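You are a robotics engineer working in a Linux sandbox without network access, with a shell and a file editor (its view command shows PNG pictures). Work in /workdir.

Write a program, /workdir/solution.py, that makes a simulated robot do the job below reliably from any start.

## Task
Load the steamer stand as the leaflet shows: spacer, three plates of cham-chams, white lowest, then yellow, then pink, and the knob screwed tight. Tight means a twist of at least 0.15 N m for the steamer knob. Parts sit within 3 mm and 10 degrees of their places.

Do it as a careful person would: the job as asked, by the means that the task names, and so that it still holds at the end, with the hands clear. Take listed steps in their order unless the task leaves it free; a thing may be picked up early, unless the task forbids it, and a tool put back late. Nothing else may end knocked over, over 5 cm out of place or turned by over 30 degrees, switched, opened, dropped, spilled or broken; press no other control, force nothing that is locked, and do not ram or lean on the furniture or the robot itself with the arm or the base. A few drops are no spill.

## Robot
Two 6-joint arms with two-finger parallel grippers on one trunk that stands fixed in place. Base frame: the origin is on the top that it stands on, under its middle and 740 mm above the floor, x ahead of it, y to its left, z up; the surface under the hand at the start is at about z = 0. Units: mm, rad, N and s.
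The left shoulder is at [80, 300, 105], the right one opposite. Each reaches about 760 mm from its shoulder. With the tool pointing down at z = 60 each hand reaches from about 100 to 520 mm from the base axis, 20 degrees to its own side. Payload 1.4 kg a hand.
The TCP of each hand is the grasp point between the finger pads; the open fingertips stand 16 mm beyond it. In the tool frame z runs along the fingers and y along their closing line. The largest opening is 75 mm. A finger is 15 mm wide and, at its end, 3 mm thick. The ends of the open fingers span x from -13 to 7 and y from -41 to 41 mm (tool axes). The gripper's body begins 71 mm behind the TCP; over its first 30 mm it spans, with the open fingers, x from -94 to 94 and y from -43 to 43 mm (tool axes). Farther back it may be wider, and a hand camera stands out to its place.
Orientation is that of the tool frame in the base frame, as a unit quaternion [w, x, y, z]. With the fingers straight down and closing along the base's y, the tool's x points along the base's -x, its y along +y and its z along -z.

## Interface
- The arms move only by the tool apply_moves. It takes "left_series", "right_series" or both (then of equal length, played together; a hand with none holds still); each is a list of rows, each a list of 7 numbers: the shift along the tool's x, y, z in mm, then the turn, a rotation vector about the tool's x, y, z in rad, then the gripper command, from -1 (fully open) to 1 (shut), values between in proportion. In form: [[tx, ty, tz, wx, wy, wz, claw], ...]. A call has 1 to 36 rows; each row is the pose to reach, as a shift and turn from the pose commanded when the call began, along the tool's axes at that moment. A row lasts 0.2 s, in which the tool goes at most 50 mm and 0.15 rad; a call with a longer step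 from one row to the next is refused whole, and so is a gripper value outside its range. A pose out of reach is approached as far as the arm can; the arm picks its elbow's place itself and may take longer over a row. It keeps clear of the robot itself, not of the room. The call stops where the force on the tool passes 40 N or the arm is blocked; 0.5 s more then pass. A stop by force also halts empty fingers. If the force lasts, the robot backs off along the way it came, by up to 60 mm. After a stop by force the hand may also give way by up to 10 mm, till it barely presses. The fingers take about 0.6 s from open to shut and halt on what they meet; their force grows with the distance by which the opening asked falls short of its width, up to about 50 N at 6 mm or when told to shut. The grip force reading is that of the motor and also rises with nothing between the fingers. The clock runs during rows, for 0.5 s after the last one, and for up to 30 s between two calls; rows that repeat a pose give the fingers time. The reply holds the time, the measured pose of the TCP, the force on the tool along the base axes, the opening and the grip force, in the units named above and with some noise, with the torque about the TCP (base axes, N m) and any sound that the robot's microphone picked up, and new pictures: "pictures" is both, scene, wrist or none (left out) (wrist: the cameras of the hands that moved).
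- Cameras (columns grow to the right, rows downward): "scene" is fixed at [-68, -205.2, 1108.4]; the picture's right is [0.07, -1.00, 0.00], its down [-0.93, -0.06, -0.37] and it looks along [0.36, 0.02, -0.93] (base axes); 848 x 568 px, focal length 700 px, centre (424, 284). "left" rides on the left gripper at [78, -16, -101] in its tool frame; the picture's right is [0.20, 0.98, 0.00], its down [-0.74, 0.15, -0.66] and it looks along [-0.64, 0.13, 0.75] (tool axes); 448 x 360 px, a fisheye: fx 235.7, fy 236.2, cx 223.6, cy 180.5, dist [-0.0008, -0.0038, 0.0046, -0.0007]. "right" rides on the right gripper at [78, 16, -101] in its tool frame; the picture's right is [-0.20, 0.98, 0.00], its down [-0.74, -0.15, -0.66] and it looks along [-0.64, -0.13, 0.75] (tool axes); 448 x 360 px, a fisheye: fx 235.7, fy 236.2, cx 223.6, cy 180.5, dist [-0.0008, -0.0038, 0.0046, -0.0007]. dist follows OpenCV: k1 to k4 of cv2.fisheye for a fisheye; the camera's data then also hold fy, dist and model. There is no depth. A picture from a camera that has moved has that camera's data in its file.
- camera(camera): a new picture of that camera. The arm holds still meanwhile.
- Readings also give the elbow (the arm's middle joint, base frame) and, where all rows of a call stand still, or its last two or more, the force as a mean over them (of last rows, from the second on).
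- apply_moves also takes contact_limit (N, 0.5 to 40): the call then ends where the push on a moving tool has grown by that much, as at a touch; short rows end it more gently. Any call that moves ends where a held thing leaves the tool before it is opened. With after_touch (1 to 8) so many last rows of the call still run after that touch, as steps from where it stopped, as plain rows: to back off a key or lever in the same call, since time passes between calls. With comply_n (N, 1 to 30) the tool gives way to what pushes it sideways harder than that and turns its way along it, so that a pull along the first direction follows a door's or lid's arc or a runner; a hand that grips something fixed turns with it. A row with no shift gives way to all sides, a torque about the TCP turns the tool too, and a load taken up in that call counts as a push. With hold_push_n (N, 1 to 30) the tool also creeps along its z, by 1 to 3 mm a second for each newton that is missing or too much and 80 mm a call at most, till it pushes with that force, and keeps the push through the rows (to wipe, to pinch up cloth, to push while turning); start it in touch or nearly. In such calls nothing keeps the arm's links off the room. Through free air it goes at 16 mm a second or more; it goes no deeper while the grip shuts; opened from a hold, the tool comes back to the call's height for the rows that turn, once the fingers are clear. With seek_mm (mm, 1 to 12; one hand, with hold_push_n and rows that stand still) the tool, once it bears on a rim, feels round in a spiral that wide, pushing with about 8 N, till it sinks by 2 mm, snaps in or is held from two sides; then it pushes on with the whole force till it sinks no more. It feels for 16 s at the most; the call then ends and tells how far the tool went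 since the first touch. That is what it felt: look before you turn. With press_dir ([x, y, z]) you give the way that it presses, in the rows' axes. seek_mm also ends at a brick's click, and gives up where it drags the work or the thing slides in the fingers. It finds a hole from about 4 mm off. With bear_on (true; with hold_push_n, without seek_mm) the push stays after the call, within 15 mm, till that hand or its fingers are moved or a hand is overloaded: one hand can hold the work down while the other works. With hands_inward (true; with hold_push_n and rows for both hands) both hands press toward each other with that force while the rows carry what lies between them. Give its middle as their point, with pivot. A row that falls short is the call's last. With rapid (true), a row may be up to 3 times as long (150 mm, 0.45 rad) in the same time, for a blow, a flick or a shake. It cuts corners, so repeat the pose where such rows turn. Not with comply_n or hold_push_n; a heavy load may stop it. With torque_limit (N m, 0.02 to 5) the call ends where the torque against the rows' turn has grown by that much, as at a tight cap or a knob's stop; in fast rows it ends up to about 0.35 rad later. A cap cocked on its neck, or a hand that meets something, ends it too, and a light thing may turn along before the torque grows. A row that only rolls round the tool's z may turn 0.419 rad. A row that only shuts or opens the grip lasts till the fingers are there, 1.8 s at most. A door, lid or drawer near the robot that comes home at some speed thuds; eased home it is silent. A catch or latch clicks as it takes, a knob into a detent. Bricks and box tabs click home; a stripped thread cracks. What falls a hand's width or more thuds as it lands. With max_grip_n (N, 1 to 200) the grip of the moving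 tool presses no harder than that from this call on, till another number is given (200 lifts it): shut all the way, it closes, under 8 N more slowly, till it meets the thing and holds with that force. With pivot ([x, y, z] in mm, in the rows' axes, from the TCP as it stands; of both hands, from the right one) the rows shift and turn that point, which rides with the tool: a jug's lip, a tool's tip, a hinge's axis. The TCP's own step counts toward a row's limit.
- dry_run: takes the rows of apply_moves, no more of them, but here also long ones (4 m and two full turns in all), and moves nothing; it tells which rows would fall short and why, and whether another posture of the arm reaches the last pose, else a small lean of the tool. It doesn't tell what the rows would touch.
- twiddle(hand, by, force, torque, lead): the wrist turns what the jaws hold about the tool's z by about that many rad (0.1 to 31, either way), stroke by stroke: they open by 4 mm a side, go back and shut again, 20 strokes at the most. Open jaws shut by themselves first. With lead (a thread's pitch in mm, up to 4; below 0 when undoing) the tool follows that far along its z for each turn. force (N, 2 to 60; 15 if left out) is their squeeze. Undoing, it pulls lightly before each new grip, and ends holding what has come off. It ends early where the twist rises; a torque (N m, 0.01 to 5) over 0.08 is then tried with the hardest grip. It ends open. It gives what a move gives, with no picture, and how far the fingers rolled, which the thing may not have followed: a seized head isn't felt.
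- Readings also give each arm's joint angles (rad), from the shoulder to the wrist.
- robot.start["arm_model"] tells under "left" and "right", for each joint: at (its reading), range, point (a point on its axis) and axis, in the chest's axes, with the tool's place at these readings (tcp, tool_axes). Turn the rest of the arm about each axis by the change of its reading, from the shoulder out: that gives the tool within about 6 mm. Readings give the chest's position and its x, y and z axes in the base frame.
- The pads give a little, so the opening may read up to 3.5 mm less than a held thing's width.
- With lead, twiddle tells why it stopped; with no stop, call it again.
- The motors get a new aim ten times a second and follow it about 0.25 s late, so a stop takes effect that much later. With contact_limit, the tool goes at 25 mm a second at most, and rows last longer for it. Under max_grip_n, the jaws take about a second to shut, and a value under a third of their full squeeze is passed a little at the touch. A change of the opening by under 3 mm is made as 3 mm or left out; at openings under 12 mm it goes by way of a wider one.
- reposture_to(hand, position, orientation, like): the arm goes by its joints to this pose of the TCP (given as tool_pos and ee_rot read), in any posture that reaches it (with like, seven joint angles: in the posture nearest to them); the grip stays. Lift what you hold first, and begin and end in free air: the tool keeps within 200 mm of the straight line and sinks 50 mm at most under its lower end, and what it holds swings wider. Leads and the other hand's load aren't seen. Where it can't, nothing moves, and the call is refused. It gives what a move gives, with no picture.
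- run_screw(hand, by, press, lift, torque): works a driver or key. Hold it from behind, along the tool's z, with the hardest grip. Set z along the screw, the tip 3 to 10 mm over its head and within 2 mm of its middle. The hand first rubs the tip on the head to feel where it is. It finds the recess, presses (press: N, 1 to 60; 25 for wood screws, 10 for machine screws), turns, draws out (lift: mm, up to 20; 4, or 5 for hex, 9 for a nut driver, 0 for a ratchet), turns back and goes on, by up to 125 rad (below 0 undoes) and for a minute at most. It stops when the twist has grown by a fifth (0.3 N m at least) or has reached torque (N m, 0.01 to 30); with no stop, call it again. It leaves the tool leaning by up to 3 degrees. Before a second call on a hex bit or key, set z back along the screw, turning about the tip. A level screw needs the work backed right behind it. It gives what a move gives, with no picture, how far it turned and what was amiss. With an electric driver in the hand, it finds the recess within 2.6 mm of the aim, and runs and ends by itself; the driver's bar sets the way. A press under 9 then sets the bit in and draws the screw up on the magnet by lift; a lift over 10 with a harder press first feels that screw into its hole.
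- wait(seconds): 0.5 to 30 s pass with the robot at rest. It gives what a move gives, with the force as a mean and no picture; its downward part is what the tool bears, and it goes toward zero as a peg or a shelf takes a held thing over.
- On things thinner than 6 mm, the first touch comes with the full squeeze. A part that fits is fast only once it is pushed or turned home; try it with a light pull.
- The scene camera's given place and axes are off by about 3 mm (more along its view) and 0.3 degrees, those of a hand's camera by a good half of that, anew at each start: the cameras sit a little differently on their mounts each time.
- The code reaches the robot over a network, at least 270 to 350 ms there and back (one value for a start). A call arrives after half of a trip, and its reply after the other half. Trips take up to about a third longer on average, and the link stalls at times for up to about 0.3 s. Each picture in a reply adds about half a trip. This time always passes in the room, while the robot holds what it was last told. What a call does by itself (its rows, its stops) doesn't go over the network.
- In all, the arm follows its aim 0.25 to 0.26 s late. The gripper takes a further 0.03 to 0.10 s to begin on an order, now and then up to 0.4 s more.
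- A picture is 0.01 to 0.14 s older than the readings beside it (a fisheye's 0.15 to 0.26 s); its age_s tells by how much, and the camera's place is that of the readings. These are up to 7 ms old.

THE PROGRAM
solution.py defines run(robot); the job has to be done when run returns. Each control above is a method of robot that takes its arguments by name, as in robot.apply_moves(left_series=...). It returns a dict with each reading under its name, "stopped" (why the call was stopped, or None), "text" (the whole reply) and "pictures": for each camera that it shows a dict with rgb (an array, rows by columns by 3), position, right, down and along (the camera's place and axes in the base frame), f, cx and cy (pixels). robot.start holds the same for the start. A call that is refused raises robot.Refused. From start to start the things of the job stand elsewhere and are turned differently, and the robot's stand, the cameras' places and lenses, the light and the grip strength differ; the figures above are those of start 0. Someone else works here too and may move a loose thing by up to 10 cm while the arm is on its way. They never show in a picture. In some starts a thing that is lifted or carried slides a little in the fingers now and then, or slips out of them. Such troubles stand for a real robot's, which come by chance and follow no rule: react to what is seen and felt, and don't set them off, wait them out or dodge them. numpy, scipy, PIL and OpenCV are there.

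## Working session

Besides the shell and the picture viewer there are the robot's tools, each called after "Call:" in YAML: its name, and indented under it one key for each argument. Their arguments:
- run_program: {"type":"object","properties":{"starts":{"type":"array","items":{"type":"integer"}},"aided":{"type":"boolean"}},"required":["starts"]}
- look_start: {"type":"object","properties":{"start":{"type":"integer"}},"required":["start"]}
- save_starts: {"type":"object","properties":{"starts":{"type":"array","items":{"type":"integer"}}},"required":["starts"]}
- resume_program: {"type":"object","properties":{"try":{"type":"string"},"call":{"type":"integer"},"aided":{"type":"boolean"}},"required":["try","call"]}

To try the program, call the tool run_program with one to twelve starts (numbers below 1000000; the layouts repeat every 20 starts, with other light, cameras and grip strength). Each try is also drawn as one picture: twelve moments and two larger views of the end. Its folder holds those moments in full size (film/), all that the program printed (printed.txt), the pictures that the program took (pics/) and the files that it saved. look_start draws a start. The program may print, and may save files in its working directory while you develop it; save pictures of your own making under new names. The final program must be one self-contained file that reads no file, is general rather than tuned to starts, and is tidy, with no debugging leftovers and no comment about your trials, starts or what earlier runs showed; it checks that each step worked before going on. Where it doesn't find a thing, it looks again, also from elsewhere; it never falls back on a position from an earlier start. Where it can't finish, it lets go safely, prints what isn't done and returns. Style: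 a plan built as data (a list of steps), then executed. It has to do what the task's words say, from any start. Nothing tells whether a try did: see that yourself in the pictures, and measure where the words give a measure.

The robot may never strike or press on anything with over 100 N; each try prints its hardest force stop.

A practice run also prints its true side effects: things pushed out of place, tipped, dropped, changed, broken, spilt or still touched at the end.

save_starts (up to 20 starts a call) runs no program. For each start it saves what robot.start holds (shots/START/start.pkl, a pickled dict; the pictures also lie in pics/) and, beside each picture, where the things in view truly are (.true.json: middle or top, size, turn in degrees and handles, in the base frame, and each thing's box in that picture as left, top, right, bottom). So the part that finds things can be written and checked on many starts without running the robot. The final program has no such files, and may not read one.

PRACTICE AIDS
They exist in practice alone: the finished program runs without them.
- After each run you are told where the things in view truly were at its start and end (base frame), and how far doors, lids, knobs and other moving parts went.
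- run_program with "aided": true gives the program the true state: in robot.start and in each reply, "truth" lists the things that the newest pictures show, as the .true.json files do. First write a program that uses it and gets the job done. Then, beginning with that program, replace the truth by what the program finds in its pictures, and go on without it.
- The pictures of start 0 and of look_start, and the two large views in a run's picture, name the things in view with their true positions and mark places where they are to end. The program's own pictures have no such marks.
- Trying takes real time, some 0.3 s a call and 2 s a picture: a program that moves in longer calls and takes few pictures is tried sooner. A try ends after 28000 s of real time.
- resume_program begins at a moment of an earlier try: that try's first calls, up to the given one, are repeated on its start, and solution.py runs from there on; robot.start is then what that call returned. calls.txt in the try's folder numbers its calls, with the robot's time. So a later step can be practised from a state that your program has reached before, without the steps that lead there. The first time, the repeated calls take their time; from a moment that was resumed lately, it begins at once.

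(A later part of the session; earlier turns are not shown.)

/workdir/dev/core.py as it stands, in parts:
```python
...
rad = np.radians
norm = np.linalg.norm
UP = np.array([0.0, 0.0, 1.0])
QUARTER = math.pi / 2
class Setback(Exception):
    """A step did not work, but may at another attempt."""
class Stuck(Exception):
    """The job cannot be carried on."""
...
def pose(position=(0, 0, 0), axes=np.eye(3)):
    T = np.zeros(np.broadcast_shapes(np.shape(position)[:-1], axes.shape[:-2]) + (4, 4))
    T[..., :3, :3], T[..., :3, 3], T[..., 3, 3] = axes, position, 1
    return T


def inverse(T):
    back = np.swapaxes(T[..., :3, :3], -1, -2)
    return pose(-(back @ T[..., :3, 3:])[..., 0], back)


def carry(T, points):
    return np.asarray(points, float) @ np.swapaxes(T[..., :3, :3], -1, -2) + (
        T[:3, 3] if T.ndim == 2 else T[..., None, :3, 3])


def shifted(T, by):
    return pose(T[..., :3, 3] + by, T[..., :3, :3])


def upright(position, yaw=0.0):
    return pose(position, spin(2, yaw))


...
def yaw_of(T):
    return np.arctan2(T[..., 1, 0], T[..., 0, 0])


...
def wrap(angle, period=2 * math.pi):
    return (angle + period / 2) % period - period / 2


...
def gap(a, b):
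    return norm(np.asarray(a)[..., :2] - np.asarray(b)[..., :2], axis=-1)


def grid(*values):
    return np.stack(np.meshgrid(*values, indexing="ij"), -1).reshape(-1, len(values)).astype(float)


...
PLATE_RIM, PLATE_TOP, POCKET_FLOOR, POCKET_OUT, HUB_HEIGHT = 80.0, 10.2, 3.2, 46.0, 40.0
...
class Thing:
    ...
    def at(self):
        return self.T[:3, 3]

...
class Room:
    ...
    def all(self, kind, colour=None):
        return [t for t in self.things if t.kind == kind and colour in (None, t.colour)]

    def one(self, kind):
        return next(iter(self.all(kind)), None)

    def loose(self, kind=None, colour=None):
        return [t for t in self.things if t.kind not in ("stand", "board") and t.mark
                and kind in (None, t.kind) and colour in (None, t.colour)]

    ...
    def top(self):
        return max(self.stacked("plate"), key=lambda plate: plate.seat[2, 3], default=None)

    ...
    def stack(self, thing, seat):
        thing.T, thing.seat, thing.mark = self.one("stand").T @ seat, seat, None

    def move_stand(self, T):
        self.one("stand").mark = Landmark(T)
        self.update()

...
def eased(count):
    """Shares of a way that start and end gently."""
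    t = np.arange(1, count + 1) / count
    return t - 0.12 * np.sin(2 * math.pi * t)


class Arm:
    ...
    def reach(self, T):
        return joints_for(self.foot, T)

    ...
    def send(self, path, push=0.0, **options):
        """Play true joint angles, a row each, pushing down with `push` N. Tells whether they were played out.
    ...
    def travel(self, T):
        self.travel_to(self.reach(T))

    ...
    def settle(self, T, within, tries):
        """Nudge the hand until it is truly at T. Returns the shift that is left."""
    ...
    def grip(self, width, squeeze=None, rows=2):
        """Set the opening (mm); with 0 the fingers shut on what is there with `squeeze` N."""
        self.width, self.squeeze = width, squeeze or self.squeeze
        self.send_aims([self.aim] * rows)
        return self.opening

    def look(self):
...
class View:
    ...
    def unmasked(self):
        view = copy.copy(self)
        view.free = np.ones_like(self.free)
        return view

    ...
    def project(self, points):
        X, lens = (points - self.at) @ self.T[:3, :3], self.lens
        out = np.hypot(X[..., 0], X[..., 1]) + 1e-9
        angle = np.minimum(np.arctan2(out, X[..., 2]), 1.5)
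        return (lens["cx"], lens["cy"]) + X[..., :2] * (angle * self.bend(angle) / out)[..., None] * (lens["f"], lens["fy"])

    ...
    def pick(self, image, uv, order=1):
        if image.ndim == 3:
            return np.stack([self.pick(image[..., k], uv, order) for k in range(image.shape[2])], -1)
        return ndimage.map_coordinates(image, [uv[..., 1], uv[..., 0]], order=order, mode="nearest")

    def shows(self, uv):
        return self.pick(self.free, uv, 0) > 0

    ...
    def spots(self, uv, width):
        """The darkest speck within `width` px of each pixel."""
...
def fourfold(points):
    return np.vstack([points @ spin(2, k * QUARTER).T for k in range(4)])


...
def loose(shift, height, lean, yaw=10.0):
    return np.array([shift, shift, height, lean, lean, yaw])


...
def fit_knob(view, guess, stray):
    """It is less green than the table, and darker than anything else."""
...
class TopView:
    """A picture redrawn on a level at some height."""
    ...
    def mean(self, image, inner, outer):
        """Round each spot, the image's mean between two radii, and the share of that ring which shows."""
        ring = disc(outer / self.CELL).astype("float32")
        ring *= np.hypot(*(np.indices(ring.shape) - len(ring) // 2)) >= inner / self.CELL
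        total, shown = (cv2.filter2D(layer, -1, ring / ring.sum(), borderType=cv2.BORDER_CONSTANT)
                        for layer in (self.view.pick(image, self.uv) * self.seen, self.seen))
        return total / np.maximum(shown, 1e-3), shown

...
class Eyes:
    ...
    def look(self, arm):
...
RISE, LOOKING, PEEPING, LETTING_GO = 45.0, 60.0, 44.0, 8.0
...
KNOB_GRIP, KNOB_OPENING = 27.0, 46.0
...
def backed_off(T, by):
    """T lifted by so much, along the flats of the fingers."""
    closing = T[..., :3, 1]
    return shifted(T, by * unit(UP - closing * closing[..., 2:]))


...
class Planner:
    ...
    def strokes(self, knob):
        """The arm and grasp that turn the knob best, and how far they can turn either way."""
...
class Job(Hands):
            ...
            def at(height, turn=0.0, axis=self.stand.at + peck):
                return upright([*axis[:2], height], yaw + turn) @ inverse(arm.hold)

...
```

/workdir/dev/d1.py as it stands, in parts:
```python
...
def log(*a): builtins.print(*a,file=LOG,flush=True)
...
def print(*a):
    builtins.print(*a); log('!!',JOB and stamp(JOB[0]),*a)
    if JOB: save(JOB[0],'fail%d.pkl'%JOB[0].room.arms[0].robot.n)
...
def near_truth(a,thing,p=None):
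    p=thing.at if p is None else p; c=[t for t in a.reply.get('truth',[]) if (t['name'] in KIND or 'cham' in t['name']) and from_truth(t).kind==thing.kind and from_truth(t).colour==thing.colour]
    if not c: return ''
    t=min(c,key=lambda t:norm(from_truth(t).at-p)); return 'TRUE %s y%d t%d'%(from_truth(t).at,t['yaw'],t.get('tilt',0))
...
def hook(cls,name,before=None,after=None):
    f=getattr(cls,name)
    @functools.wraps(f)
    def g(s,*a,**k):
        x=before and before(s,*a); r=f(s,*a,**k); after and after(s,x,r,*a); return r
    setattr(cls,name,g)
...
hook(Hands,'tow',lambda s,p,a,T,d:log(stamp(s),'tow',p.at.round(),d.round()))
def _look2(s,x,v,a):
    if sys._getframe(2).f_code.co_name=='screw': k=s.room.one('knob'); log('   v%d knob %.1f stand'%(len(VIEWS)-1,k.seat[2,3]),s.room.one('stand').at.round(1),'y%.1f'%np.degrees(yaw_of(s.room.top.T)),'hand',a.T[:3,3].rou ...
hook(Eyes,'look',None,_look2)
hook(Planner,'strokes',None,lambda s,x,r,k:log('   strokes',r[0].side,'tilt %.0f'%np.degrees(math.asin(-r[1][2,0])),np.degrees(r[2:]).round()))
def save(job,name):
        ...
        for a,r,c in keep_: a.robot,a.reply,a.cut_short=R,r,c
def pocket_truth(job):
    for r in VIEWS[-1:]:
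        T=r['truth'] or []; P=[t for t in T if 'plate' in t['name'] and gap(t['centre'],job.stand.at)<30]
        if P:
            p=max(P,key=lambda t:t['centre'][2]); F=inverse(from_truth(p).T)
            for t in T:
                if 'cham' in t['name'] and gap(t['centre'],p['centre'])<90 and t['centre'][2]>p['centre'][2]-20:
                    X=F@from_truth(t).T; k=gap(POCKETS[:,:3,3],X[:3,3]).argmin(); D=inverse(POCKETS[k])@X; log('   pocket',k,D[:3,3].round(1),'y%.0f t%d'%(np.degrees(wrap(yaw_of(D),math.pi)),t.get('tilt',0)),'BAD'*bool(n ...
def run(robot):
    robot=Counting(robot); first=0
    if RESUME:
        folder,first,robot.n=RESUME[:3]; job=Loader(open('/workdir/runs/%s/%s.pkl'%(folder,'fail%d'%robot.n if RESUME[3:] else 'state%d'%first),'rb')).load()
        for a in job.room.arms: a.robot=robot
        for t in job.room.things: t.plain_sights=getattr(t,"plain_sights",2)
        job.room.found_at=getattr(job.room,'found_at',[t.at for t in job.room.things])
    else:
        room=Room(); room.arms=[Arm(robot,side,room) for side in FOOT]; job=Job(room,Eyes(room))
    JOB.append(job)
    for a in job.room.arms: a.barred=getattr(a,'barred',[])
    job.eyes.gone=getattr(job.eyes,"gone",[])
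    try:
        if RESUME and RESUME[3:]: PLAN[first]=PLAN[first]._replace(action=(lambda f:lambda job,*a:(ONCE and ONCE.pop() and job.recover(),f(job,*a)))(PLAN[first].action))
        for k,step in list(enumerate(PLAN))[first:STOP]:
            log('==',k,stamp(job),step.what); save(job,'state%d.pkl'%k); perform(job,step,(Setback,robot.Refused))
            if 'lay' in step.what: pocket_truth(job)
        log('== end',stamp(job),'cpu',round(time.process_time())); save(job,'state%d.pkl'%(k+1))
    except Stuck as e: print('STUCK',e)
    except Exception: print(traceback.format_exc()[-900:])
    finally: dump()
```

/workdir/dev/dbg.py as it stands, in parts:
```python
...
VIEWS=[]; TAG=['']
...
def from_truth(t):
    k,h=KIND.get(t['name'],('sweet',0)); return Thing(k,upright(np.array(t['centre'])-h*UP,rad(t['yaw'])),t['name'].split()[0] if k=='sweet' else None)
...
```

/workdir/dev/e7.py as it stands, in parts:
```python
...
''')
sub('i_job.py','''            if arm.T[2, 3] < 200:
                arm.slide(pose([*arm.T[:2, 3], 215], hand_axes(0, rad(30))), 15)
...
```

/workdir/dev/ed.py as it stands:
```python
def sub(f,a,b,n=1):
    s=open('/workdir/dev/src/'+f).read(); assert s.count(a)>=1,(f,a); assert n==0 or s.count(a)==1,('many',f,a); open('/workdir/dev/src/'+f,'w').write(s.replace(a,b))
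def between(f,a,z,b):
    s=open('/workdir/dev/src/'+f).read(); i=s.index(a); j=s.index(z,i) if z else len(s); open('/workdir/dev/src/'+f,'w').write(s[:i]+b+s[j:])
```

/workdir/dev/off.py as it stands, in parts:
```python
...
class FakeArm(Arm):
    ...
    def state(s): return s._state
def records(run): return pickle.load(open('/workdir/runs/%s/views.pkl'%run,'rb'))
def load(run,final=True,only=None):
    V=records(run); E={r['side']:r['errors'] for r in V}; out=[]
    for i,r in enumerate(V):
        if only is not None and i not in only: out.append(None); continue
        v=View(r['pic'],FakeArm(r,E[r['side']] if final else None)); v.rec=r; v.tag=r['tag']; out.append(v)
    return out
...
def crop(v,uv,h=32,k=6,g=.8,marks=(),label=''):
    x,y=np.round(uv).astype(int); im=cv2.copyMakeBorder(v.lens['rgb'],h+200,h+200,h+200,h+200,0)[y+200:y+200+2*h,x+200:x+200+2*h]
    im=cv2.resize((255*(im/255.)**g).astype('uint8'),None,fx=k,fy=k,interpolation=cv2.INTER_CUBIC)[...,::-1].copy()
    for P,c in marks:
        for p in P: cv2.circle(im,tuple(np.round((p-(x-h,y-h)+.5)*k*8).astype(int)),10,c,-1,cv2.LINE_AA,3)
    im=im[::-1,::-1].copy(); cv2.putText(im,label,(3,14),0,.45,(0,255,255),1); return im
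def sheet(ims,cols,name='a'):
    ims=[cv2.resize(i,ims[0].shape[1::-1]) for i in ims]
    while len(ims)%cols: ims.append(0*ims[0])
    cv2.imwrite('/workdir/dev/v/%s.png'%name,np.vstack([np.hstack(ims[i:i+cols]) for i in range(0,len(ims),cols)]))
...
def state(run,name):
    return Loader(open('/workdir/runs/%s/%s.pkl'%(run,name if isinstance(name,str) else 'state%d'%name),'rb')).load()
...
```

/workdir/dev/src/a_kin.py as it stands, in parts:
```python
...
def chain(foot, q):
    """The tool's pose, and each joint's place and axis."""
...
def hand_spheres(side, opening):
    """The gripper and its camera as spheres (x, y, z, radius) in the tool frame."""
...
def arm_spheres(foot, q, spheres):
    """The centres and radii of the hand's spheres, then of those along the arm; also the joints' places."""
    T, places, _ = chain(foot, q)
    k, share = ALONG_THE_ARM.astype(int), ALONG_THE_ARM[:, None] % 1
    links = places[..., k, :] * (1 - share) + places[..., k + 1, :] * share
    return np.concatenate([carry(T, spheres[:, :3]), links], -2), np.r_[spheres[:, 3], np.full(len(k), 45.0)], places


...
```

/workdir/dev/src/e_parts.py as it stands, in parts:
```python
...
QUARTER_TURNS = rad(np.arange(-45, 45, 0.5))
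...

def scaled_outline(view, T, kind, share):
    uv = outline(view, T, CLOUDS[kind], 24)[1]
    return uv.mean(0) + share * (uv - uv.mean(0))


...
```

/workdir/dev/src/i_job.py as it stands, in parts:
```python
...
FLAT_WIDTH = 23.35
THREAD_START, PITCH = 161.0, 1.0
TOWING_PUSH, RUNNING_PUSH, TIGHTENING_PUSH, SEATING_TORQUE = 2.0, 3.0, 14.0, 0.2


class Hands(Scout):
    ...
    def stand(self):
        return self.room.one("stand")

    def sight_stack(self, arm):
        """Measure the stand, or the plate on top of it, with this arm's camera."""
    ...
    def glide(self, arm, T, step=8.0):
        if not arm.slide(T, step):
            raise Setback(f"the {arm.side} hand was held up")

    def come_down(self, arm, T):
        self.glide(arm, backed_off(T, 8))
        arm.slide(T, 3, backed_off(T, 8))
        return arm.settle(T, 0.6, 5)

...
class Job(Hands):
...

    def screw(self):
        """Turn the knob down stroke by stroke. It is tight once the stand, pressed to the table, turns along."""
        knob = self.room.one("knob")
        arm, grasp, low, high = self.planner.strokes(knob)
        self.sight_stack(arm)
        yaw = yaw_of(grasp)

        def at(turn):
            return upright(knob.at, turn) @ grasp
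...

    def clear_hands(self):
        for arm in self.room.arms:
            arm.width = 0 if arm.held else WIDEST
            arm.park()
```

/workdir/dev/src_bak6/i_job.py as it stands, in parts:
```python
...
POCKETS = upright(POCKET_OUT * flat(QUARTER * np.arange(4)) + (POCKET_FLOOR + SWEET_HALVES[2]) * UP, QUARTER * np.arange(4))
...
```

```bash
cd /workdir/dev; cat > t105.py <<'E'
exec(open('off.py').read())
for run in sys.argv[1:]:
    V=records(run); I=[i for i,r in enumerate(V) if r['tag'].endswith('screw')]; I=[I[0],I[len(I)//2],I[-4],I[-2]]; W=load(run,False,I); e=[]
    for n,i in enumerate(I):
        K=[t for t in V[i+1]['things'] if t[0]=='knob'][0][2]; z=K[2,3]
        for z0 in (158,):
            fit=fit_knob(W[i].unmasked(),upright([*K[:2,3],z0]),loose(0.7,3,0.01))
            e.append('%.1f:%s'%(z,fit and '%+.1f(%d,%d)'%(fit.at[2]-z,fit.met['knob'],fit.met['neck'])))
    print(run[-2:],*e)
E
python3 t105.py 041_start{88,99,81,80,87,92,96} 038_start{69,70,71,73,74,75,77,78}
```

```text
88 160.6:-2.0(19,9) 156.9:-1.2(22,12) 155.1:-0.1(19,15) 155.0:+0.4(12,15)
99 160.5:+0.1(20,11) 157.4:+0.1(23,4) 155.4:+0.0(23,9) 155.1:-0.3(22,7)
81 160.6:-0.4(22,6) 157.2:-0.5(19,5) 155.3:-1.1(25,3) 155.0:-0.4(21,3)
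80 160.5:+0.0(23,6) 157.4:-0.1(23,4) 155.5:-0.2(21,9) 155.1:-1.7(17,6)
87 160.6:+0.0(26,7) 157.3:-0.0(25,6) 155.1:-0.2(24,8) 155.0:-0.3(25,10)
92 160.6:-0.6(21,7) 157.2:-0.7(21,8) 155.1:-0.8(21,4) 155.0:-0.4(24,5)
96 160.6:+0.1(27,5) 157.3:+0.2(23,4) 155.6:+0.2(27,2) 155.1:+0.3(24,6)
69 160.6:-0.2(22,10) 157.6:+0.2(26,4) 155.7:+0.1(23,11) 155.2:-0.8(20,3)
70 160.5:+0.2(25,10) 157.1:-0.2(25,9) 155.0:-0.2(27,8) 155.0:-0.4(21,5)
71 160.6:+0.3(24,15) 157.2:+0.2(23,11) 155.5:+0.3(24,13) 155.1:-0.1(19,10)
73 160.5:-1.6(15,7) 157.2:+0.2(25,4) 155.4:+0.3(23,9) 155.1:-1.5(18,6)
74 160.5:-1.6(18,12) 157.5:+0.5(22,13) 155.5:+0.1(23,14) 155.1:-0.1(20,15)
75 160.6:-0.6(22,11) 157.5:-1.0(20,9) 155.4:+0.1(21,12) 155.2:-0.6(22,8)
77 160.6:-2.7(18,13) 157.5:+0.6(26,12) 155.6:-0.3(16,13) 155.2:-2.3(19,9)
78 160.6:+0.2(25,7) 157.3:+0.1(28,7) 155.1:-0.0(24,5) 155.1:-0.1(23,6)
```

```bash
cd /workdir/dev; cat > e1.py <<'E'
exec(open('ed.py').read())
between('i_job.py','    def screw(self):','    def clear_hands(self):','''    def watch_knob(self, arm):
        """Look at the knob and the top plate. Returns that plate's turn, and whether the knob still stands high."""
        view, knob = self.eyes.look(arm), self.room.one("knob")
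        fit = fit_knob(view.unmasked(), upright([*knob.at[:2], THREAD_START - 3]), loose(0.7, 3, 0.01))
        if fit and fit.at[2] > knob.seat[2, 3] + 2:
            self.room.stack(knob, pose(fit.at[2] * UP))
        return pink_yaw(view, self.room.top.at), bool(fit) and fit.at[2] > self.room.next_seat + 2.5

    def screw(self):
        """Turn the knob down stroke by stroke. It is tight once the stand, pressed to the table, turns along.
        The strokes are measured out so that a single one clamps the plates, which rattle when half clamped."""
        room, knob = self.room, self.room.one("knob")
        arm, grasp, low, high = self.planner.strokes(knob)
        self.sight_stack(arm)

        def at(turn):
            return upright(knob.at, turn) @ grasp

        def twist(end, push=0.0):
            start = wrap(yaw_of(arm.T) - yaw_of(grasp))
            turns = np.r_[[start] * 3, start + (end - start) * eased(2 + int(abs(end - start) / 0.09)), [end] * 3]
            ramp = np.minimum(np.arange(1, len(turns) + 1), np.arange(len(turns))[::-1]) / 3
            arm.send(arm.reach(at(turns)), push * np.minimum(ramp, 1))
            return start - wrap(yaw_of(arm.T) - yaw_of(grasp))

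        arm.width = KNOB_OPENING
        arm.travel(backed_off(at(high), RISE))
        self.come_down(arm, at(high))
        yaw, full = self.watch_knob(arm)[0], high - low
        for _ in range(60):
            left = max((knob.seat[2, 3] - room.next_seat) / PITCH + TIGHTENING_TURN, 0) + OVERRUN
            stroke = min(left, full) if left < full + rad(8) else np.clip(left - full, rad(15), full)
            pressed = left - stroke < rad(75)
            if arm.grip(0, 50, 4) < 26:
                raise Setback("the knob is not on the stud")
            turned_by = twist(high - stroke, TIGHTENING_PUSH if pressed else RUNNING_PUSH)
            room.stack(knob, shifted(knob.seat, -PITCH * turned_by * UP))
            arm.grip(KNOB_OPENING, 200, 3)
            twist(high)
            before, (yaw, stands_high) = yaw, self.watch_knob(arm)
            if abs(wrap(yaw - before, QUARTER)) > rad(8):
                if stands_high:
                    raise Stuck("the knob jams on the stud")
                if pressed:
                    room.move_stand(self.stand.T @ upright((0, 0, 0), wrap(yaw - yaw_of(room.top.T), QUARTER)))
                    return self.glide(arm, backed_off(arm.T, RISE))
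                room.stack(knob, pose((room.next_seat - PITCH * rad(25)) * UP))
            arm.settle(at(high), 0.8, 2)
        raise Stuck("the knob does not get tight")

''')
sub('i_job.py','''THREAD_START, PITCH = 161.0, 1.0
TOWING_PUSH, RUNNING_PUSH, TIGHTENING_PUSH, SEATING_TORQUE = 2.0, 3.0, 14.0, 0.2
''','''THREAD_START, PITCH = 161.0, 1.0 / (2 * math.pi)
TIGHTENING_TURN, OVERRUN = rad(47), rad(25)
TOWING_PUSH, RUNNING_PUSH, TIGHTENING_PUSH = 2.0, 3.0, 14.0
''')
sub('e_parts.py','''def scaled_outline(''','''def pink_yaw(view, middle):
    """The turn of a plate that is full of pink cham-chams, which hide its steam holes."""
    spines = fourfold(grid(POCKET_OUT + np.arange(-16, 17, 4), (-8, -4, 0, 4, 8), [POCKETS[0, 2, 3]]))
    uv = view.project(carry(upright(middle, QUARTER_TURNS), spines))
    pink = (np.clip(view.pick(view.logs, uv) @ (1, -1, 0), 0.03, 0.25) * view.shows(uv)).sum(1) / (view.shows(uv).sum(1) + 1)
    return np.angle(pink @ np.exp(4j * QUARTER_TURNS)) / 4


def scaled_outline(''')
E
cat ed.py; python3 e1.py; grep -n "PITCH" src/*.py | cut -c1-120
python3 - <<'E'
import re
s=open('/workdir/dev/d1.py').read()
a=s.index("def _look2"); b=s.index("hook(Planner,'strokes'")
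s=s[:a]+'''def _watch(s,x,r,a):
    k=s.room.one('knob'); left=np.degrees((k.seat[2,3]-s.room.next_seat)/PITCH+TIGHTENING_TURN)
    if left<400 or r[1]!=(k.seat[2,3]>157.5) and abs(k.seat[2,3]-157.5)>1.5: log('   v%d left %.0f pink %.0f'%(len(VIEWS)-1,left,np.degrees(r[0])),r[1],near_truth(a,s.room.top))
hook(Job,'watch_knob',None,_watch)
'''+s[b:]
s=s.replace("            if 'lay' in step.what: pocket_truth(job)\n","            if 'lay' in step.what or 'screw' in step.what: pocket_truth(job,'screw' in step.what)\n")
a=s.index("def pocket_truth"); b=s.index("def run(robot)")
s=s[:a]+'''def pocket_truth(job,every):
    T=VIEWS[-1]['truth'] or []; P=[t for t in T if 'plate' in t['name'] and gap(t['centre'],job.stand.at)<30]
    for p in sorted(P,key=lambda t:-t['centre'][2])[:3 if every else 1]:
        F=inverse(from_truth(p).T); out=[]
        for t in T:
            if 'cham' in t['name'] and gap(t['centre'],p['centre'])<90 and abs(t['centre'][2]-p['centre'][2])<20:
                X=F@from_truth(t).T; k=gap(POCKETS[:,:3,3],X[:3,3]).argmin(); D=inverse(POCKETS[k])@X; bad='BAD'*bool(norm(D[:2,3])>2.7 or abs(wrap(t.get('tilt',0),180))>8)
                if every: out.append('%s%d:%d,%d%s'%(t['name'][0],k,*D[:2,3].round(),bad))
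                else: log('   pocket',k,D[:3,3].round(1),'y%.0f t%d'%(np.degrees(wrap(yaw_of(D),math.pi)),t.get('tilt',0)),bad)
        if every: log('   final',*out)
'''+s[b:]
open('/workdir/dev/d1.py','w').write(s)
E
cat sumr.sh; python3 build.py dbg.py d1.py "RESUME=('041_start88',10,578)"
```

```text
def sub(f,a,b,n=1):
    s=open('/workdir/dev/src/'+f).read(); assert s.count(a)>=1,(f,a); assert n==0 or s.count(a)==1,('many',f,a); open('/workdir/dev/src/'+f,'w').write(s.replace(a,b))
def between(f,a,z,b):
    s=open('/workdir/dev/src/'+f).read(); i=s.index(a); j=s.index(z,i) if z else len(s); open('/workdir/dev/src/'+f,'w').write(s[:i]+b+s[j:])
src/i_job.py:9:THREAD_START, PITCH = 161.0, 1.0 / (2 * math.pi)
src/i_job.py:400:            left = max((knob.seat[2, 3] - room.next_seat) / PITCH + TIGHTENING_TURN, 0) + OVERRUN
src/i_job.py:406:            room.stack(knob, shifted(knob.seat, -PITCH * turned_by * UP))
src/i_job.py:416:                room.stack(knob, pose((room.next_seat - PITCH * rad(25)) * UP))
#!/bin/bash
for d in /workdir/runs/$1_*; do echo "## $(basename $d) $(grep -c RELAY $d/log.txt) relays; $(tail -1 $d/log.txt | cut -c1-60)"; grep "^!!\|BAD\|heard\|stopped\|out of reach\|refuted\|tow \|confirm" $d/log.txt | grep -v "torque grew" | cut -c1-${2:-170}; done
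```

Call:
resume_program:
  try: "041_start88"
  call: 578
  aided: true

```text
start 88: the program ran to its end; ended at 1689 s after 144 calls; force stops 0; side effects: none; picture: runs/047_start88/film.png
truly, at the start (base frame, mm): steamer stand middle [359.0, 75.0, 84.0], turned -81.0 degrees; spacer sleeve middle [191.0, 132.0, 12.0], turned -96.0 degrees; steamer plate middle [239.0, 287.0, 20.0], turned 33.0 degrees; white cham-cham middle [482.0, 99.0, 10.0], turned 113.0 degrees; white cham-cham middle [385.0, -119.0, 22.0], turned -66.0 degrees; white cham-cham middle [331.0, -50.0, 12.0], turned -175.0 degrees; steamer plate middle [407.0, 499.0, 20.0], turned 3.0 degrees; yellow cham-cham middle [142.0, 1.0, 10.0], turned -24.0 degrees; yellow cham-cham middle [234.0, -148.0, 22.0], turned -21.0 degrees; yellow cham-cham middle [302.0, -294.0, 22.0], turned 178.0 degrees; yellow cham-cham middle [385.0, -44.0, 10.0], turned 86.0 degrees; steamer plate middle [610.0, 232.0, 20.0], turned -90.0 degrees; pink cham-cham middle [247.0, -343.0, 10.0], turned 5.0 degrees; pink cham-cham middle [459.0, -319.0, 10.0], turned 54.0 degrees; pink cham-cham middle [423.0, 244.0, 10.0], turned 61.0 degrees; pink cham-cham middle [243.0, 70.0, 10.0], turned 82.0 degrees
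truly, at the end (base frame, mm): steamer stand middle [365.0, 79.0, 84.0], turned -115.0 degrees; steamer plate middle [365.0, 79.0, 55.0], turned -25.0 degrees; white cham-cham middle [345.0, 39.0, 49.0], turned -114.0 degrees; steamer plate middle [365.0, 79.0, 95.0], turned -25.0 degrees; yellow cham-cham middle [406.0, 61.0, 88.0], turned -26.0 degrees; yellow cham-cham middle [344.0, 38.0, 89.0], turned -115.0 degrees; yellow cham-cham middle [322.0, 99.0, 88.0], turned -25.0 degrees; steamer plate middle [365.0, 79.0, 135.0], turned -116.0 degrees; pink cham-cham middle [323.0, 99.0, 128.0], turned -25.0 degrees; pink cham-cham middle [344.0, 40.0, 129.0], turned 64.0 degrees; pink cham-cham middle [384.0, 120.0, 128.0], turned 64.0 degrees; pink cham-cham middle [406.0, 59.0, 128.0], turned -26.0 degrees; steamer knob middle [365.0, 79.0, 171.0], turned -126.0 degrees; dough board middle [319.0, -182.0, 6.0], turned -95.0 degrees; pot lid middle [208.0, -465.0, 10.0], turned 90.0 degrees; tin cover middle [403.0, -475.0, 18.0], turned -90.0 degrees
```

```bash
cd /workdir/runs; cat 047_start88/log.txt | cut -c1-150
```

```text
== 10 [578 v0 t0] screw the knob tight
   strokes left tilt 46 [-55.  55.]
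[582 v2 t1250] stack [358.9  75.    0.2] y3 TRUE [359.  75. 115.] y-87 t0
   down [ 0.1  0.4 -0.1]
   v19 left 337 pink 7 False TRUE [359.  75. 115.] y-81 t1
   v20 left 227 pink 7 False TRUE [360.  75. 115.] y-81 t1
   v21 left 117 pink 7 False TRUE [360.  75. 115.] y-81 t1
   v22 left 85 pink 7 False TRUE [360.  75. 115.] y-81 t1
   v23 left -23 pink -27 False TRUE [365.  79. 115.] y-116 t1
   final p3:1,0 p0:-2,-2 p2:-1,1 p1:0,0
   final y3:0,-2 y2:1,0
   final w3:-1,-1 w2:1,0
== 11 [720 v24 t1683] take the hands away
== end [722 v24 t1688] cpu 5
```

```bash
cd /workdir/dev; head -22 ../runs/041_start82/log.txt | cut -c1-230; cat ../runs/041_start82/printed.txt | sort | uniq -c | head; grep -n "blocked\|stopped" ../runs/041_start82/log.txt | cut -c1-200 | head -8; ls ../runs/041_start82/*.pkl; sed -n 1,69p src/h_choose.py
```

```text
== 0 [0 v0 t0] find the parts
== 1 [59 v23 t166] put the spacer on the stand
[59 v23 t166] take right spacer at [238.  17.   0.]  h-49 t40 b0 -> [343.  68. 150.] h-8 t40 b0 w18 cost 2.8
   down [ 0.4 -0.  -0.3]
   opening 18.2 30.5
[70 v26 t205] stack [343.2  68.1  -0.5] y-0 TRUE [343.  70.   0.] y-91 t0
   v26 in hand [0. 0. 0. 0. 0. 0.] 17.5 est [343.  68. 188.] TRUE [347.  70. 172.] y89 t7
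   [73] heard: thud stopped in row 5 (right hand): the held thing left the tool; the commanded pose is now the measured one
!! [74 v27 t216] put the spacer on the stand: the right hand was held up
   [98] the left forearm leant on something, up to 20 N stops so far: 1 stopped in row 16 (left hand): the arm was blocked (forearm on something outside); the commanded pose is now the measured one
   [100] the left forearm leant on something, up to 30 N stops so far: 2 stopped in row 6 (left hand): the arm was blocked (forearm on something outside); the commanded pose is now the measured one
   [102] the left forearm leant on something, up to 41 N hardest press of base, trunk or arm so far: 36 N stops so far: 3 stopped in row 7 (left hand): the arm was blocked (forearm on something outside); the commanded pose is now 
   [128] the left forearm leant on something, up to 41 N hardest press of base, trunk or arm so far: 40 N stops so far: 4 stopped in row 23 (left hand): the arm was blocked (forearm on something outside); the commanded pose is now
   [130] the left forearm leant on something, up to 48 N hardest press of base, trunk or arm so far: 46 N stops so far: 5 stopped in row 14 (left hand): the arm was blocked (forearm on something outside); the commanded pose is now
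   [132] the left forearm leant on something, up to 37 N hardest press of base, trunk or arm so far: 46 N stops so far: 6 stopped in row 10 (left hand): the arm was blocked (forearm on something outside); the commanded pose is now
   [176] the left forearm leant on something, up to 26 N hardest press of base, trunk or arm so far: 46 N stops so far: 7 stopped in row 13 (left hand): the arm was blocked; the commanded pose is now the measured one
   [178] the left forearm leant on something, up to 24 N hardest press of base, trunk or arm so far: 46 N stops so far: 8 stopped in row 9 (left hand): the arm was blocked (forearm on something outside); the commanded pose is now 
   [180] the left forearm leant on something, up to 39 N hardest press of base, trunk or arm so far: 46 N stops so far: 9 stopped in row 7 (left hand): the arm was blocked; the commanded pose is now the measured one
   [182] the left forearm leant on something, up to 13 N hardest press of base, trunk or arm so far: 46 N stops so far: 10 stopped in row 4 (left hand): the arm was blocked; the commanded pose is now the measured one
   [184] the left forearm leant on something, up to 15 N hardest press of base, trunk or arm so far: 46 N stops so far: 11 stopped in row 12 (left hand): the arm was blocked; the commanded pose is now the measured one
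   [186] the left forearm leant on something, up to 40 N hardest press of base, trunk or arm so far: 46 N stops so far: 12 stopped in row 10 (left hand): the arm was blocked; the commanded pose is now the measured one
   [188] the left forearm leant on something, up to 11 N hardest press of base, trunk or arm so far: 46 N stops so far: 13 stopped in row 4 (left hand): the arm was blocked; the commanded pose is now the measured one
      1 STUCK cannot find the spacer
      1 put the spacer on the stand: the right hand was held up
8:   [73] heard: thud stopped in row 5 (right hand): the held thing left the tool; the commanded pose is now the measured one
10:   [98] the left forearm leant on something, up to 20 N stops so far: 1 stopped in row 16 (left hand): the arm was blocked (forearm on something outside); the commanded pose is now the measured one
11:   [100] the left forearm leant on something, up to 30 N stops so far: 2 stopped in row 6 (left hand): the arm was blocked (forearm on something outside); the commanded pose is now the measured one
12:   [102] the left forearm leant on something, up to 41 N hardest press of base, trunk or arm so far: 36 N stops so far: 3 stopped in row 7 (left hand): the arm was blocked (forearm on something out
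13:   [128] the left forearm leant on something, up to 41 N hardest press of base, trunk or arm so far: 40 N stops so far: 4 stopped in row 23 (left hand): the arm was blocked (forearm on something ou
14:   [130] the left forearm leant on something, up to 48 N hardest press of base, trunk or arm so far: 46 N stops so far: 5 stopped in row 14 (left hand): the arm was blocked (forearm on something ou
15:   [132] the left forearm leant on something, up to 37 N hardest press of base, trunk or arm so far: 46 N stops so far: 6 stopped in row 10 (left hand): the arm was blocked (forearm on something ou
16:   [176] the left forearm leant on something, up to 26 N hardest press of base, trunk or arm so far: 46 N stops so far: 7 stopped in row 13 (left hand): the arm was blocked; the commanded pose is n
../runs/041_start82/fail244.pkl
../runs/041_start82/fail74.pkl
../runs/041_start82/state0.pkl
../runs/041_start82/state1.pkl
../runs/041_start82/views.pkl


# ---------------------------------------------------------------- choosing what to move, and how

Grasps = namedtuple("Grasps", "poses costs width opening")
Move = namedtuple("Move", "cost arm thing grasp width opening goal relay")

RISE, LOOKING, PEEPING, LETTING_GO = 45.0, 60.0, 44.0, 8.0
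ON_THE_ROD, OVER_THE_ROD = 150.0, 188.0
KNOB_GRIP, KNOB_OPENING = 27.0, 46.0
FINGERTIPS = grid((-7.5, 7.5), (-1, 1), [16])


def round_grasps(height, width):
    """Tool poses in the frame of an upright round part."""
    heading, tilt = grid(rad(np.arange(0, 360, 7.5)), rad([-45, -35, -30, -25, -18, -12, 0, 12, 22, 30, 35, 40, 45, 50])).T
    return Grasps(pose(height * UP, hand_axes(heading, tilt)), 3 * np.abs(tilt - rad(33)), width, width + 16)


def sweet_grasps(skews, width, opening, depth, cost):
    """Tool poses in the frame of a cham-cham, with the closing line `skews` degrees off square to its length.
    The fingertips reach `depth` past its middle."""
    half, skew, tilt, bank = rad(grid((0, 180), skews, np.arange(-32, 41, 8), [0] if any(skews) else [-16, -8, 0, 8, 16])).T
    on_pad = np.c_[np.clip(2 * tilt, -1, 1) * (7 - depth), 0 * tilt, 16 - depth * (1 - np.abs(bank))]
    axes = hand_axes(half + skew, tilt, bank)
    return Grasps(pose(-(axes @ on_pad[..., None])[..., 0], axes), cost + 2.5 * tilt**2 + 20 * bank**2, width, opening)


GRASPS = {"spacer": round_grasps(21, 18), "plate": round_grasps(33, 18), "knob": round_grasps(29, 32),
          "sweet": sweet_grasps([0], 24, 34, 4.5, 0)}
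BY_THE_ENDS = sweet_grasps([90], 46, 56, 4.5, 2)
MAKESHIFTS = [sweet_grasps([0], 24, 34, 1.5, 12), sweet_grasps([90], 46, 56, 1.5, 14),
              sweet_grasps([-20, 20], 28, 40, 4.5, 15), sweet_grasps([-35, 35], 33, 44, 4.5, 20),
              sweet_grasps([-55, -45, 45, 55], 39, 48, 4.5, 24)]


def backed_off(T, by):
    """T lifted by so much, along the flats of the fingers."""
    closing = T[..., :3, 1]
    return shifted(T, by * unit(UP - closing * closing[..., 2:]))


def landing(T, width, level):
    """T lifted a little, and so far that the fingertips stay above the level as they let go."""
    lowest = carry(T, FINGERTIPS * (1, (width + LETTING_GO) / 2 + 3, 1))[..., 2].min(-1)
    return shifted(T, np.multiply.outer(np.maximum(level + 0.8 - lowest, 1.0), UP))


def strain(arm, T):
    """What it costs that the joints come near their limits, at each pose and above it."""
    leeway = np.minimum(arm.leeway(arm.reach(T)), arm.leeway(arm.reach(shifted(T, RISE * UP))))
    return np.where(leeway > 0.015, 8 * np.maximum(0.2 - leeway, 0), np.inf)


def looking_width(arm, T):
    """How far the fingers open so that the camera sees between them."""
    return LOOKING if arm.clearance(arm.reach(T), LOOKING)[0] > 3 else PEEPING


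def effort(arm, T, opening, skip=(), rise=RISE, opening_above=PEEPING):
    """What it costs to come down to each pose; infinite where that can't be done."""
    cost = strain(arm, T)
    for lift, width in ((0, opening), (6, opening), (rise / 2, opening), (rise, max(opening, opening_above))):
        alive = np.flatnonzero(np.isfinite(cost))
        free = arm.clearance(arm.reach(backed_off(T[alive], lift)), width, skip)
        cost[alive] += np.where(free > (2 if lift else 0.2), (lift > 0) * np.maximum(7 - free, 0)**2 / 14, np.inf)
    return cost
```

```bash
cd /workdir/dev; cat > t106.py <<'E'
exec(open('off.py').read())
V=records('041_start82')
for i in (23,24,25,26): print(i,V[i]['tag'],V[i]['opening'],[(t['centre'],t['tilt']) for t in V[i]['truth'] if 'sleeve' in t['name']])
print([(n,round(state('041_start82',n).room.left_wall)) for n in (1,'fail74','fail244')])
j=state('041_start82','fail244'); print([(t.kind,t.at.round()) for t in j.room.things if t.kind in('plate','stand')])
W=load('041_start82',False)
for i,v in enumerate(W):
    if v.rec['side']=='left' and i>26:
        q=v.arm.q; T,places,_=chain(v.arm.foot,q); pts,rad_,_=arm_spheres(v.arm.foot,q[None],hand_spheres('left',75)); k=(pts[0,:,1]+rad_).argmax()
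        print(i,'t%d'%v.rec['time'],T[:3,3].round(),np.degrees(q).round(),'maxy %.0f'%(pts[0,k,1]+rad_[k]),pts[0,k].round())
sheet([crop(W[i],W[i].project(W[i].tool[:3,3]),70,3) for i in (24,25,26)],3)
E
python3 t106.py | head -32; sed -n '96,103p' ../runs/041_start82/calls.txt; grep -n "def arm_spheres" -B26 -A22 src/a_kin.py
```

```text
23 g/take 60.1 [([238.0, 18.0, 12.0], 0)]
24 g/sight_stack 17.5 [([270.0, 20.0, 130.0], 13)]
25 g/sight_stack 17.5 [([383.0, 15.0, 83.0], 3)]
26 g/inspect 17.5 [([347.0, 70.0, 184.0], 7)]
[(1, 650), ('fail74', 650), ('fail244', 1048)]
[('plate', array([338., 287.,   0.])), ('plate', array([577., 244.,   0.])), ('stand', array([344.,  68.,  -1.])), ('plate', array([417., 509.,   0.]))]
32 t260 [314. 394. 206.] [21.  3. -8. 87.  0.  1.] maxy 478 [350. 461. 257.]
33 t265 [107. 567. 149.] [77.  0.  8. 82. -7. 87.] maxy 633 [116. 616. 191.]
34 t271 [383. 569. 149.] [ 41.  24. -20.  67.   0.   1.] maxy 654 [385. 637. 210.]
35 t287 [275. 601. 161.] [ 56.  23. -21.  79.   1.  -2.] maxy 691 [284. 670. 246.]
36 t293 [480. 301. 148.] [  0.  39. -43.  87.  -0.   0.] maxy 368 [537. 351. 198.]
37 t299 [239. 365. 151.] [ 15. -18.  23.  86.  -8.  85.] maxy 475 [189. 452. 247.]
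43 t366 [120. 643. 150.] [ 79.  18. -14.  87.  21. -92.] maxy 718 [ 85. 701. 211.]
44 t393 [313. 208. 150.] [-18.  -8.  16.  69. -15.  45.] maxy 348 [ 51. 303. 363.]
45 t397 [329.  75. 150.] [-38.   9.  -1.  68. -15.  44.] maxy 317 [101. 272. 232.]
46 t402 [315. 392. 150.] [16. -1.  9. 82. -8. 86.] maxy 503 [265. 480. 246.]
47 t412 [328. 524. 150.] [ 39.  10.  -3.  69.  15. -44.] maxy 597 [305. 576. 245.]
48 t418 [235. 602. 149.] [ 59.  18. -13.  86.  21. -91.] maxy 686 [221. 669. 210.]
56 t486 [409. 298. 149.] [ -2.  10.  -1.  69.  14. -45.] maxy 383 [405. 366. 210.]
57 t492 [239. 365. 150.] [ 28. -19.  23.  85.   8. -82.] maxy 458 [242. 437. 232.]
58 t497 [381. 569. 205.] [ 35.  21. -27.  75.  24. -45.] maxy 621 [333. 604. 274.]
59 t511 [195.  67. 149.] [-58.  -1.   9.  84. -21.  92.] maxy 330 [ 74. 285. 365.]
60 t515 [262. -21.  89.] [-57.  17.   3.  58. -16.  47.] maxy 294 [101. 249. 228.]
61 t524 [456. 444. 153.] [ 22.  27. -25.  75. -14.  45.] maxy 510 [469. 493. 194.]
62 t557 [313. 208. 205.] [-20.   3.  -8.  88.  -1.  -0.] maxy 334 [ 95. 289. 234.]
63 t562 [382.  30. 149.] [-40.  24. -19.  67.  -1.  -1.] maxy 296 [124. 251. 223.]
64 t567 [156. 135. 150.] [-57. -17.  22.  80.   4. -42.] maxy 389 [ 36. 344. 354.]
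65 t576 [313. 391. 149.] [ 17.  -1.  10.  84.  20. -93.] maxy 468 [323. 447. 243.]
66 t580 [234. 604. 205.] [ 59.  14. -20.  83.  15. -44.] maxy 680 [248. 659. 299.]
67 t587 [453. 443. 149.] [ 21.  24. -19.  67.   0.   1.] maxy 523 [479. 506. 209.]
76 t656 [120. 645. 151.] [ 78.  18. -14.  86.  -7.  88.] maxy 711 [128. 695. 194.]
96 270.2 s apply_moves
97 271.1 s apply_moves
98 276.3 s apply_moves
99 277.3 s reposture_to
100 279.6 s apply_moves
101 280.6 s reposture_to
102 283.0 s apply_moves
103 284.0 s reposture_to
159-    p, x, z = np.moveaxis(places, -2, 0), T[..., :3, 0], T[..., :3, 2]
160-    weights = [(1, 1.47, (p[1] + p[2]) / 2), (2, 0.98, (p[2] + p[3]) / 2), (3, 0.47, 0.3 * p[3] + 0.7 * p[4]),
161-               (4, 0.40, p[4] + 15 * z), (5, 0.55, p[4] + 85 * z + 4 * x), (5, np.array(load)[..., None], T[..., :3, 3])]
162-    return sum(9.81 * mass * levers(centre, places, axes) * (np.arange(6) <= k) for k, mass, centre in weights)
163-
164-
165-def levers(point, places, axes):
166-    """The torque at each joint (N m) of one newton that pulls straight down at the point."""
167-    return np.cross(point[..., None, :] - places, axes)[..., 2] / 1000
168-
169-
170-def hand_spheres(side, opening):
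171-    """The gripper and its camera as spheres (x, y, z, radius) in the tool frame."""
172-    spheres, outward = [], -1 if side == "left" else 1
173-    for z in (14.5, 10.5, 5.5, 0, -8, -18, -30, -42):
174-        r = np.interp(z, (-50, -5, 16), (15, 3.5, 1.4))
175-        back, front = -6 - 1.27 * (16 - z) + 1.3 * r, 7.5 - r
176-        spare = np.interp(z, (-40, 5), (4, 0))
177-        for x in np.linspace(back, front, 2 + int((front - back) / max(1.8 * r, 5))):
178-            spheres += [(x, sign * (opening / 2 + r), z, r + spare) for sign in (1, -1)]
179-    spheres += [(x, y, -72, 21) for x in (-78, -55, -31, -8) for y in (-28, 0, 28)]
180-    spheres += [(-44, 0, z, 37) for z in (-105, -135, -166)]
181-    spheres += [(x, outward * 0.13 * (x + 44), -113, 13) for x in (0, 15, 30, 45, 60)]
182-    return np.array(spheres + [(85, outward * 17, -109, 23)])
183-
184-
185:def arm_spheres(foot, q, spheres):
186-    """The centres and radii of the hand's spheres, then of those along the arm; also the joints' places."""
187-    T, places, _ = chain(foot, q)
188-    k, share = ALONG_THE_ARM.astype(int), ALONG_THE_ARM[:, None] % 1
189-    links = places[..., k, :] * (1 - share) + places[..., k + 1, :] * share
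190-    return np.concatenate([carry(T, spheres[:, :3]), links], -2), np.r_[spheres[:, 3], np.full(len(k), 45.0)], places
191-
192-
193-def outside(across, along):
194-    """Signed distance from a corner, given the distances from its two sides."""
195-    return np.hypot(np.maximum(across, 0), np.maximum(along, 0)) + np.minimum(np.maximum(across, along), 0)
196-
197-
198-def from_segment(points, a, b):
199-    share = np.clip(((points - a) * (b - a)).sum(-1) / ((b - a)**2).sum(-1), 0, 1)
200-    return norm(points - a - share[..., None] * (b - a), axis=-1)
201-
202-
203-def from_foot(points, side):
204-    """The distance from an arm's post and from the plate that it stands on."""
205-    x, y, z = np.moveaxis(np.abs(points - FOOT[side] * (1, 1, 0)), -1, 0)
206-    return np.minimum(outside(np.hypot(x, y) - 45, z - 150), outside(outside(x - 36, y - 100), z - 20))
```

View /workdir/dev/v/a.png

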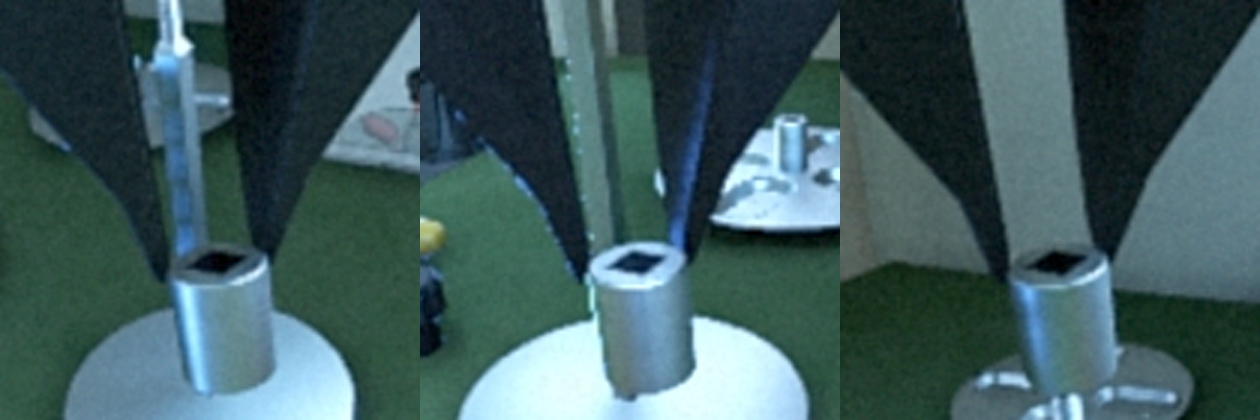

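```bash
cd /workdir/dev; cat > t107.py <<'E'
exec(open('off.py').read())
W=load('041_start82',False); best=0; ims=[]
for i,v in enumerate(W[:60]):
    top=TopView(v,0); share,shown=top.mean(v.table,0,20); ok=(share>0.9)&(shown>0.9)
    if ok.any() and top.spots[ok,1].max()>best+5:
        best=top.spots[ok,1].max(); print(i,v.at.round(),round(best),top.spots[ok][top.spots[ok,1].argmax()].round())
        if i>26: ims.append(np.vstack([v.lens['rgb'][::-1,::-1,::-1],np.dstack([np.uint8(v.table*255*v.free)[::-1,::-1]]*3)]))
sheet(ims[:3],3)
import glob
out=[]
for d in sorted(glob.glob('../runs/0[34][0-9]_start*/state11.pkl')):
    r=d.split('/')[2]
    try: a,b=state(r,1),state(r,11); out.append('%s:%d/%d/%d'%(r[9:],max(t.at[1] for t in a.room.all('plate'))+80,a.room.left_wall,b.room.left_wall))
    except Exception as e: pass
print(*out)
E
python3 t107.py
```

```text
0 [225. 283. 273.] 643 [570. 643.   0.]
33 [ 15. 567. 239.] 957 [198. 957.   0.]
43 [229. 641. 219.] 1001 [  58. 1001.    0.]
52:781/846/846 56:902/950/950 59:905/942/950 63:575/644/650 64:410/439/439 65:587/637/637 66:596/646/646 69:668/748/748 70:796/846/846 71:564/649/649 73:369/439/439 74:618/648/648 75:577/642/642 77:335/420/420 78:411/443/443 80:402/444/444 81:773/850/850 87:495/545/545 88:576/641/641 92:781/804/842 96:902/944/944 99:907/942/949
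```

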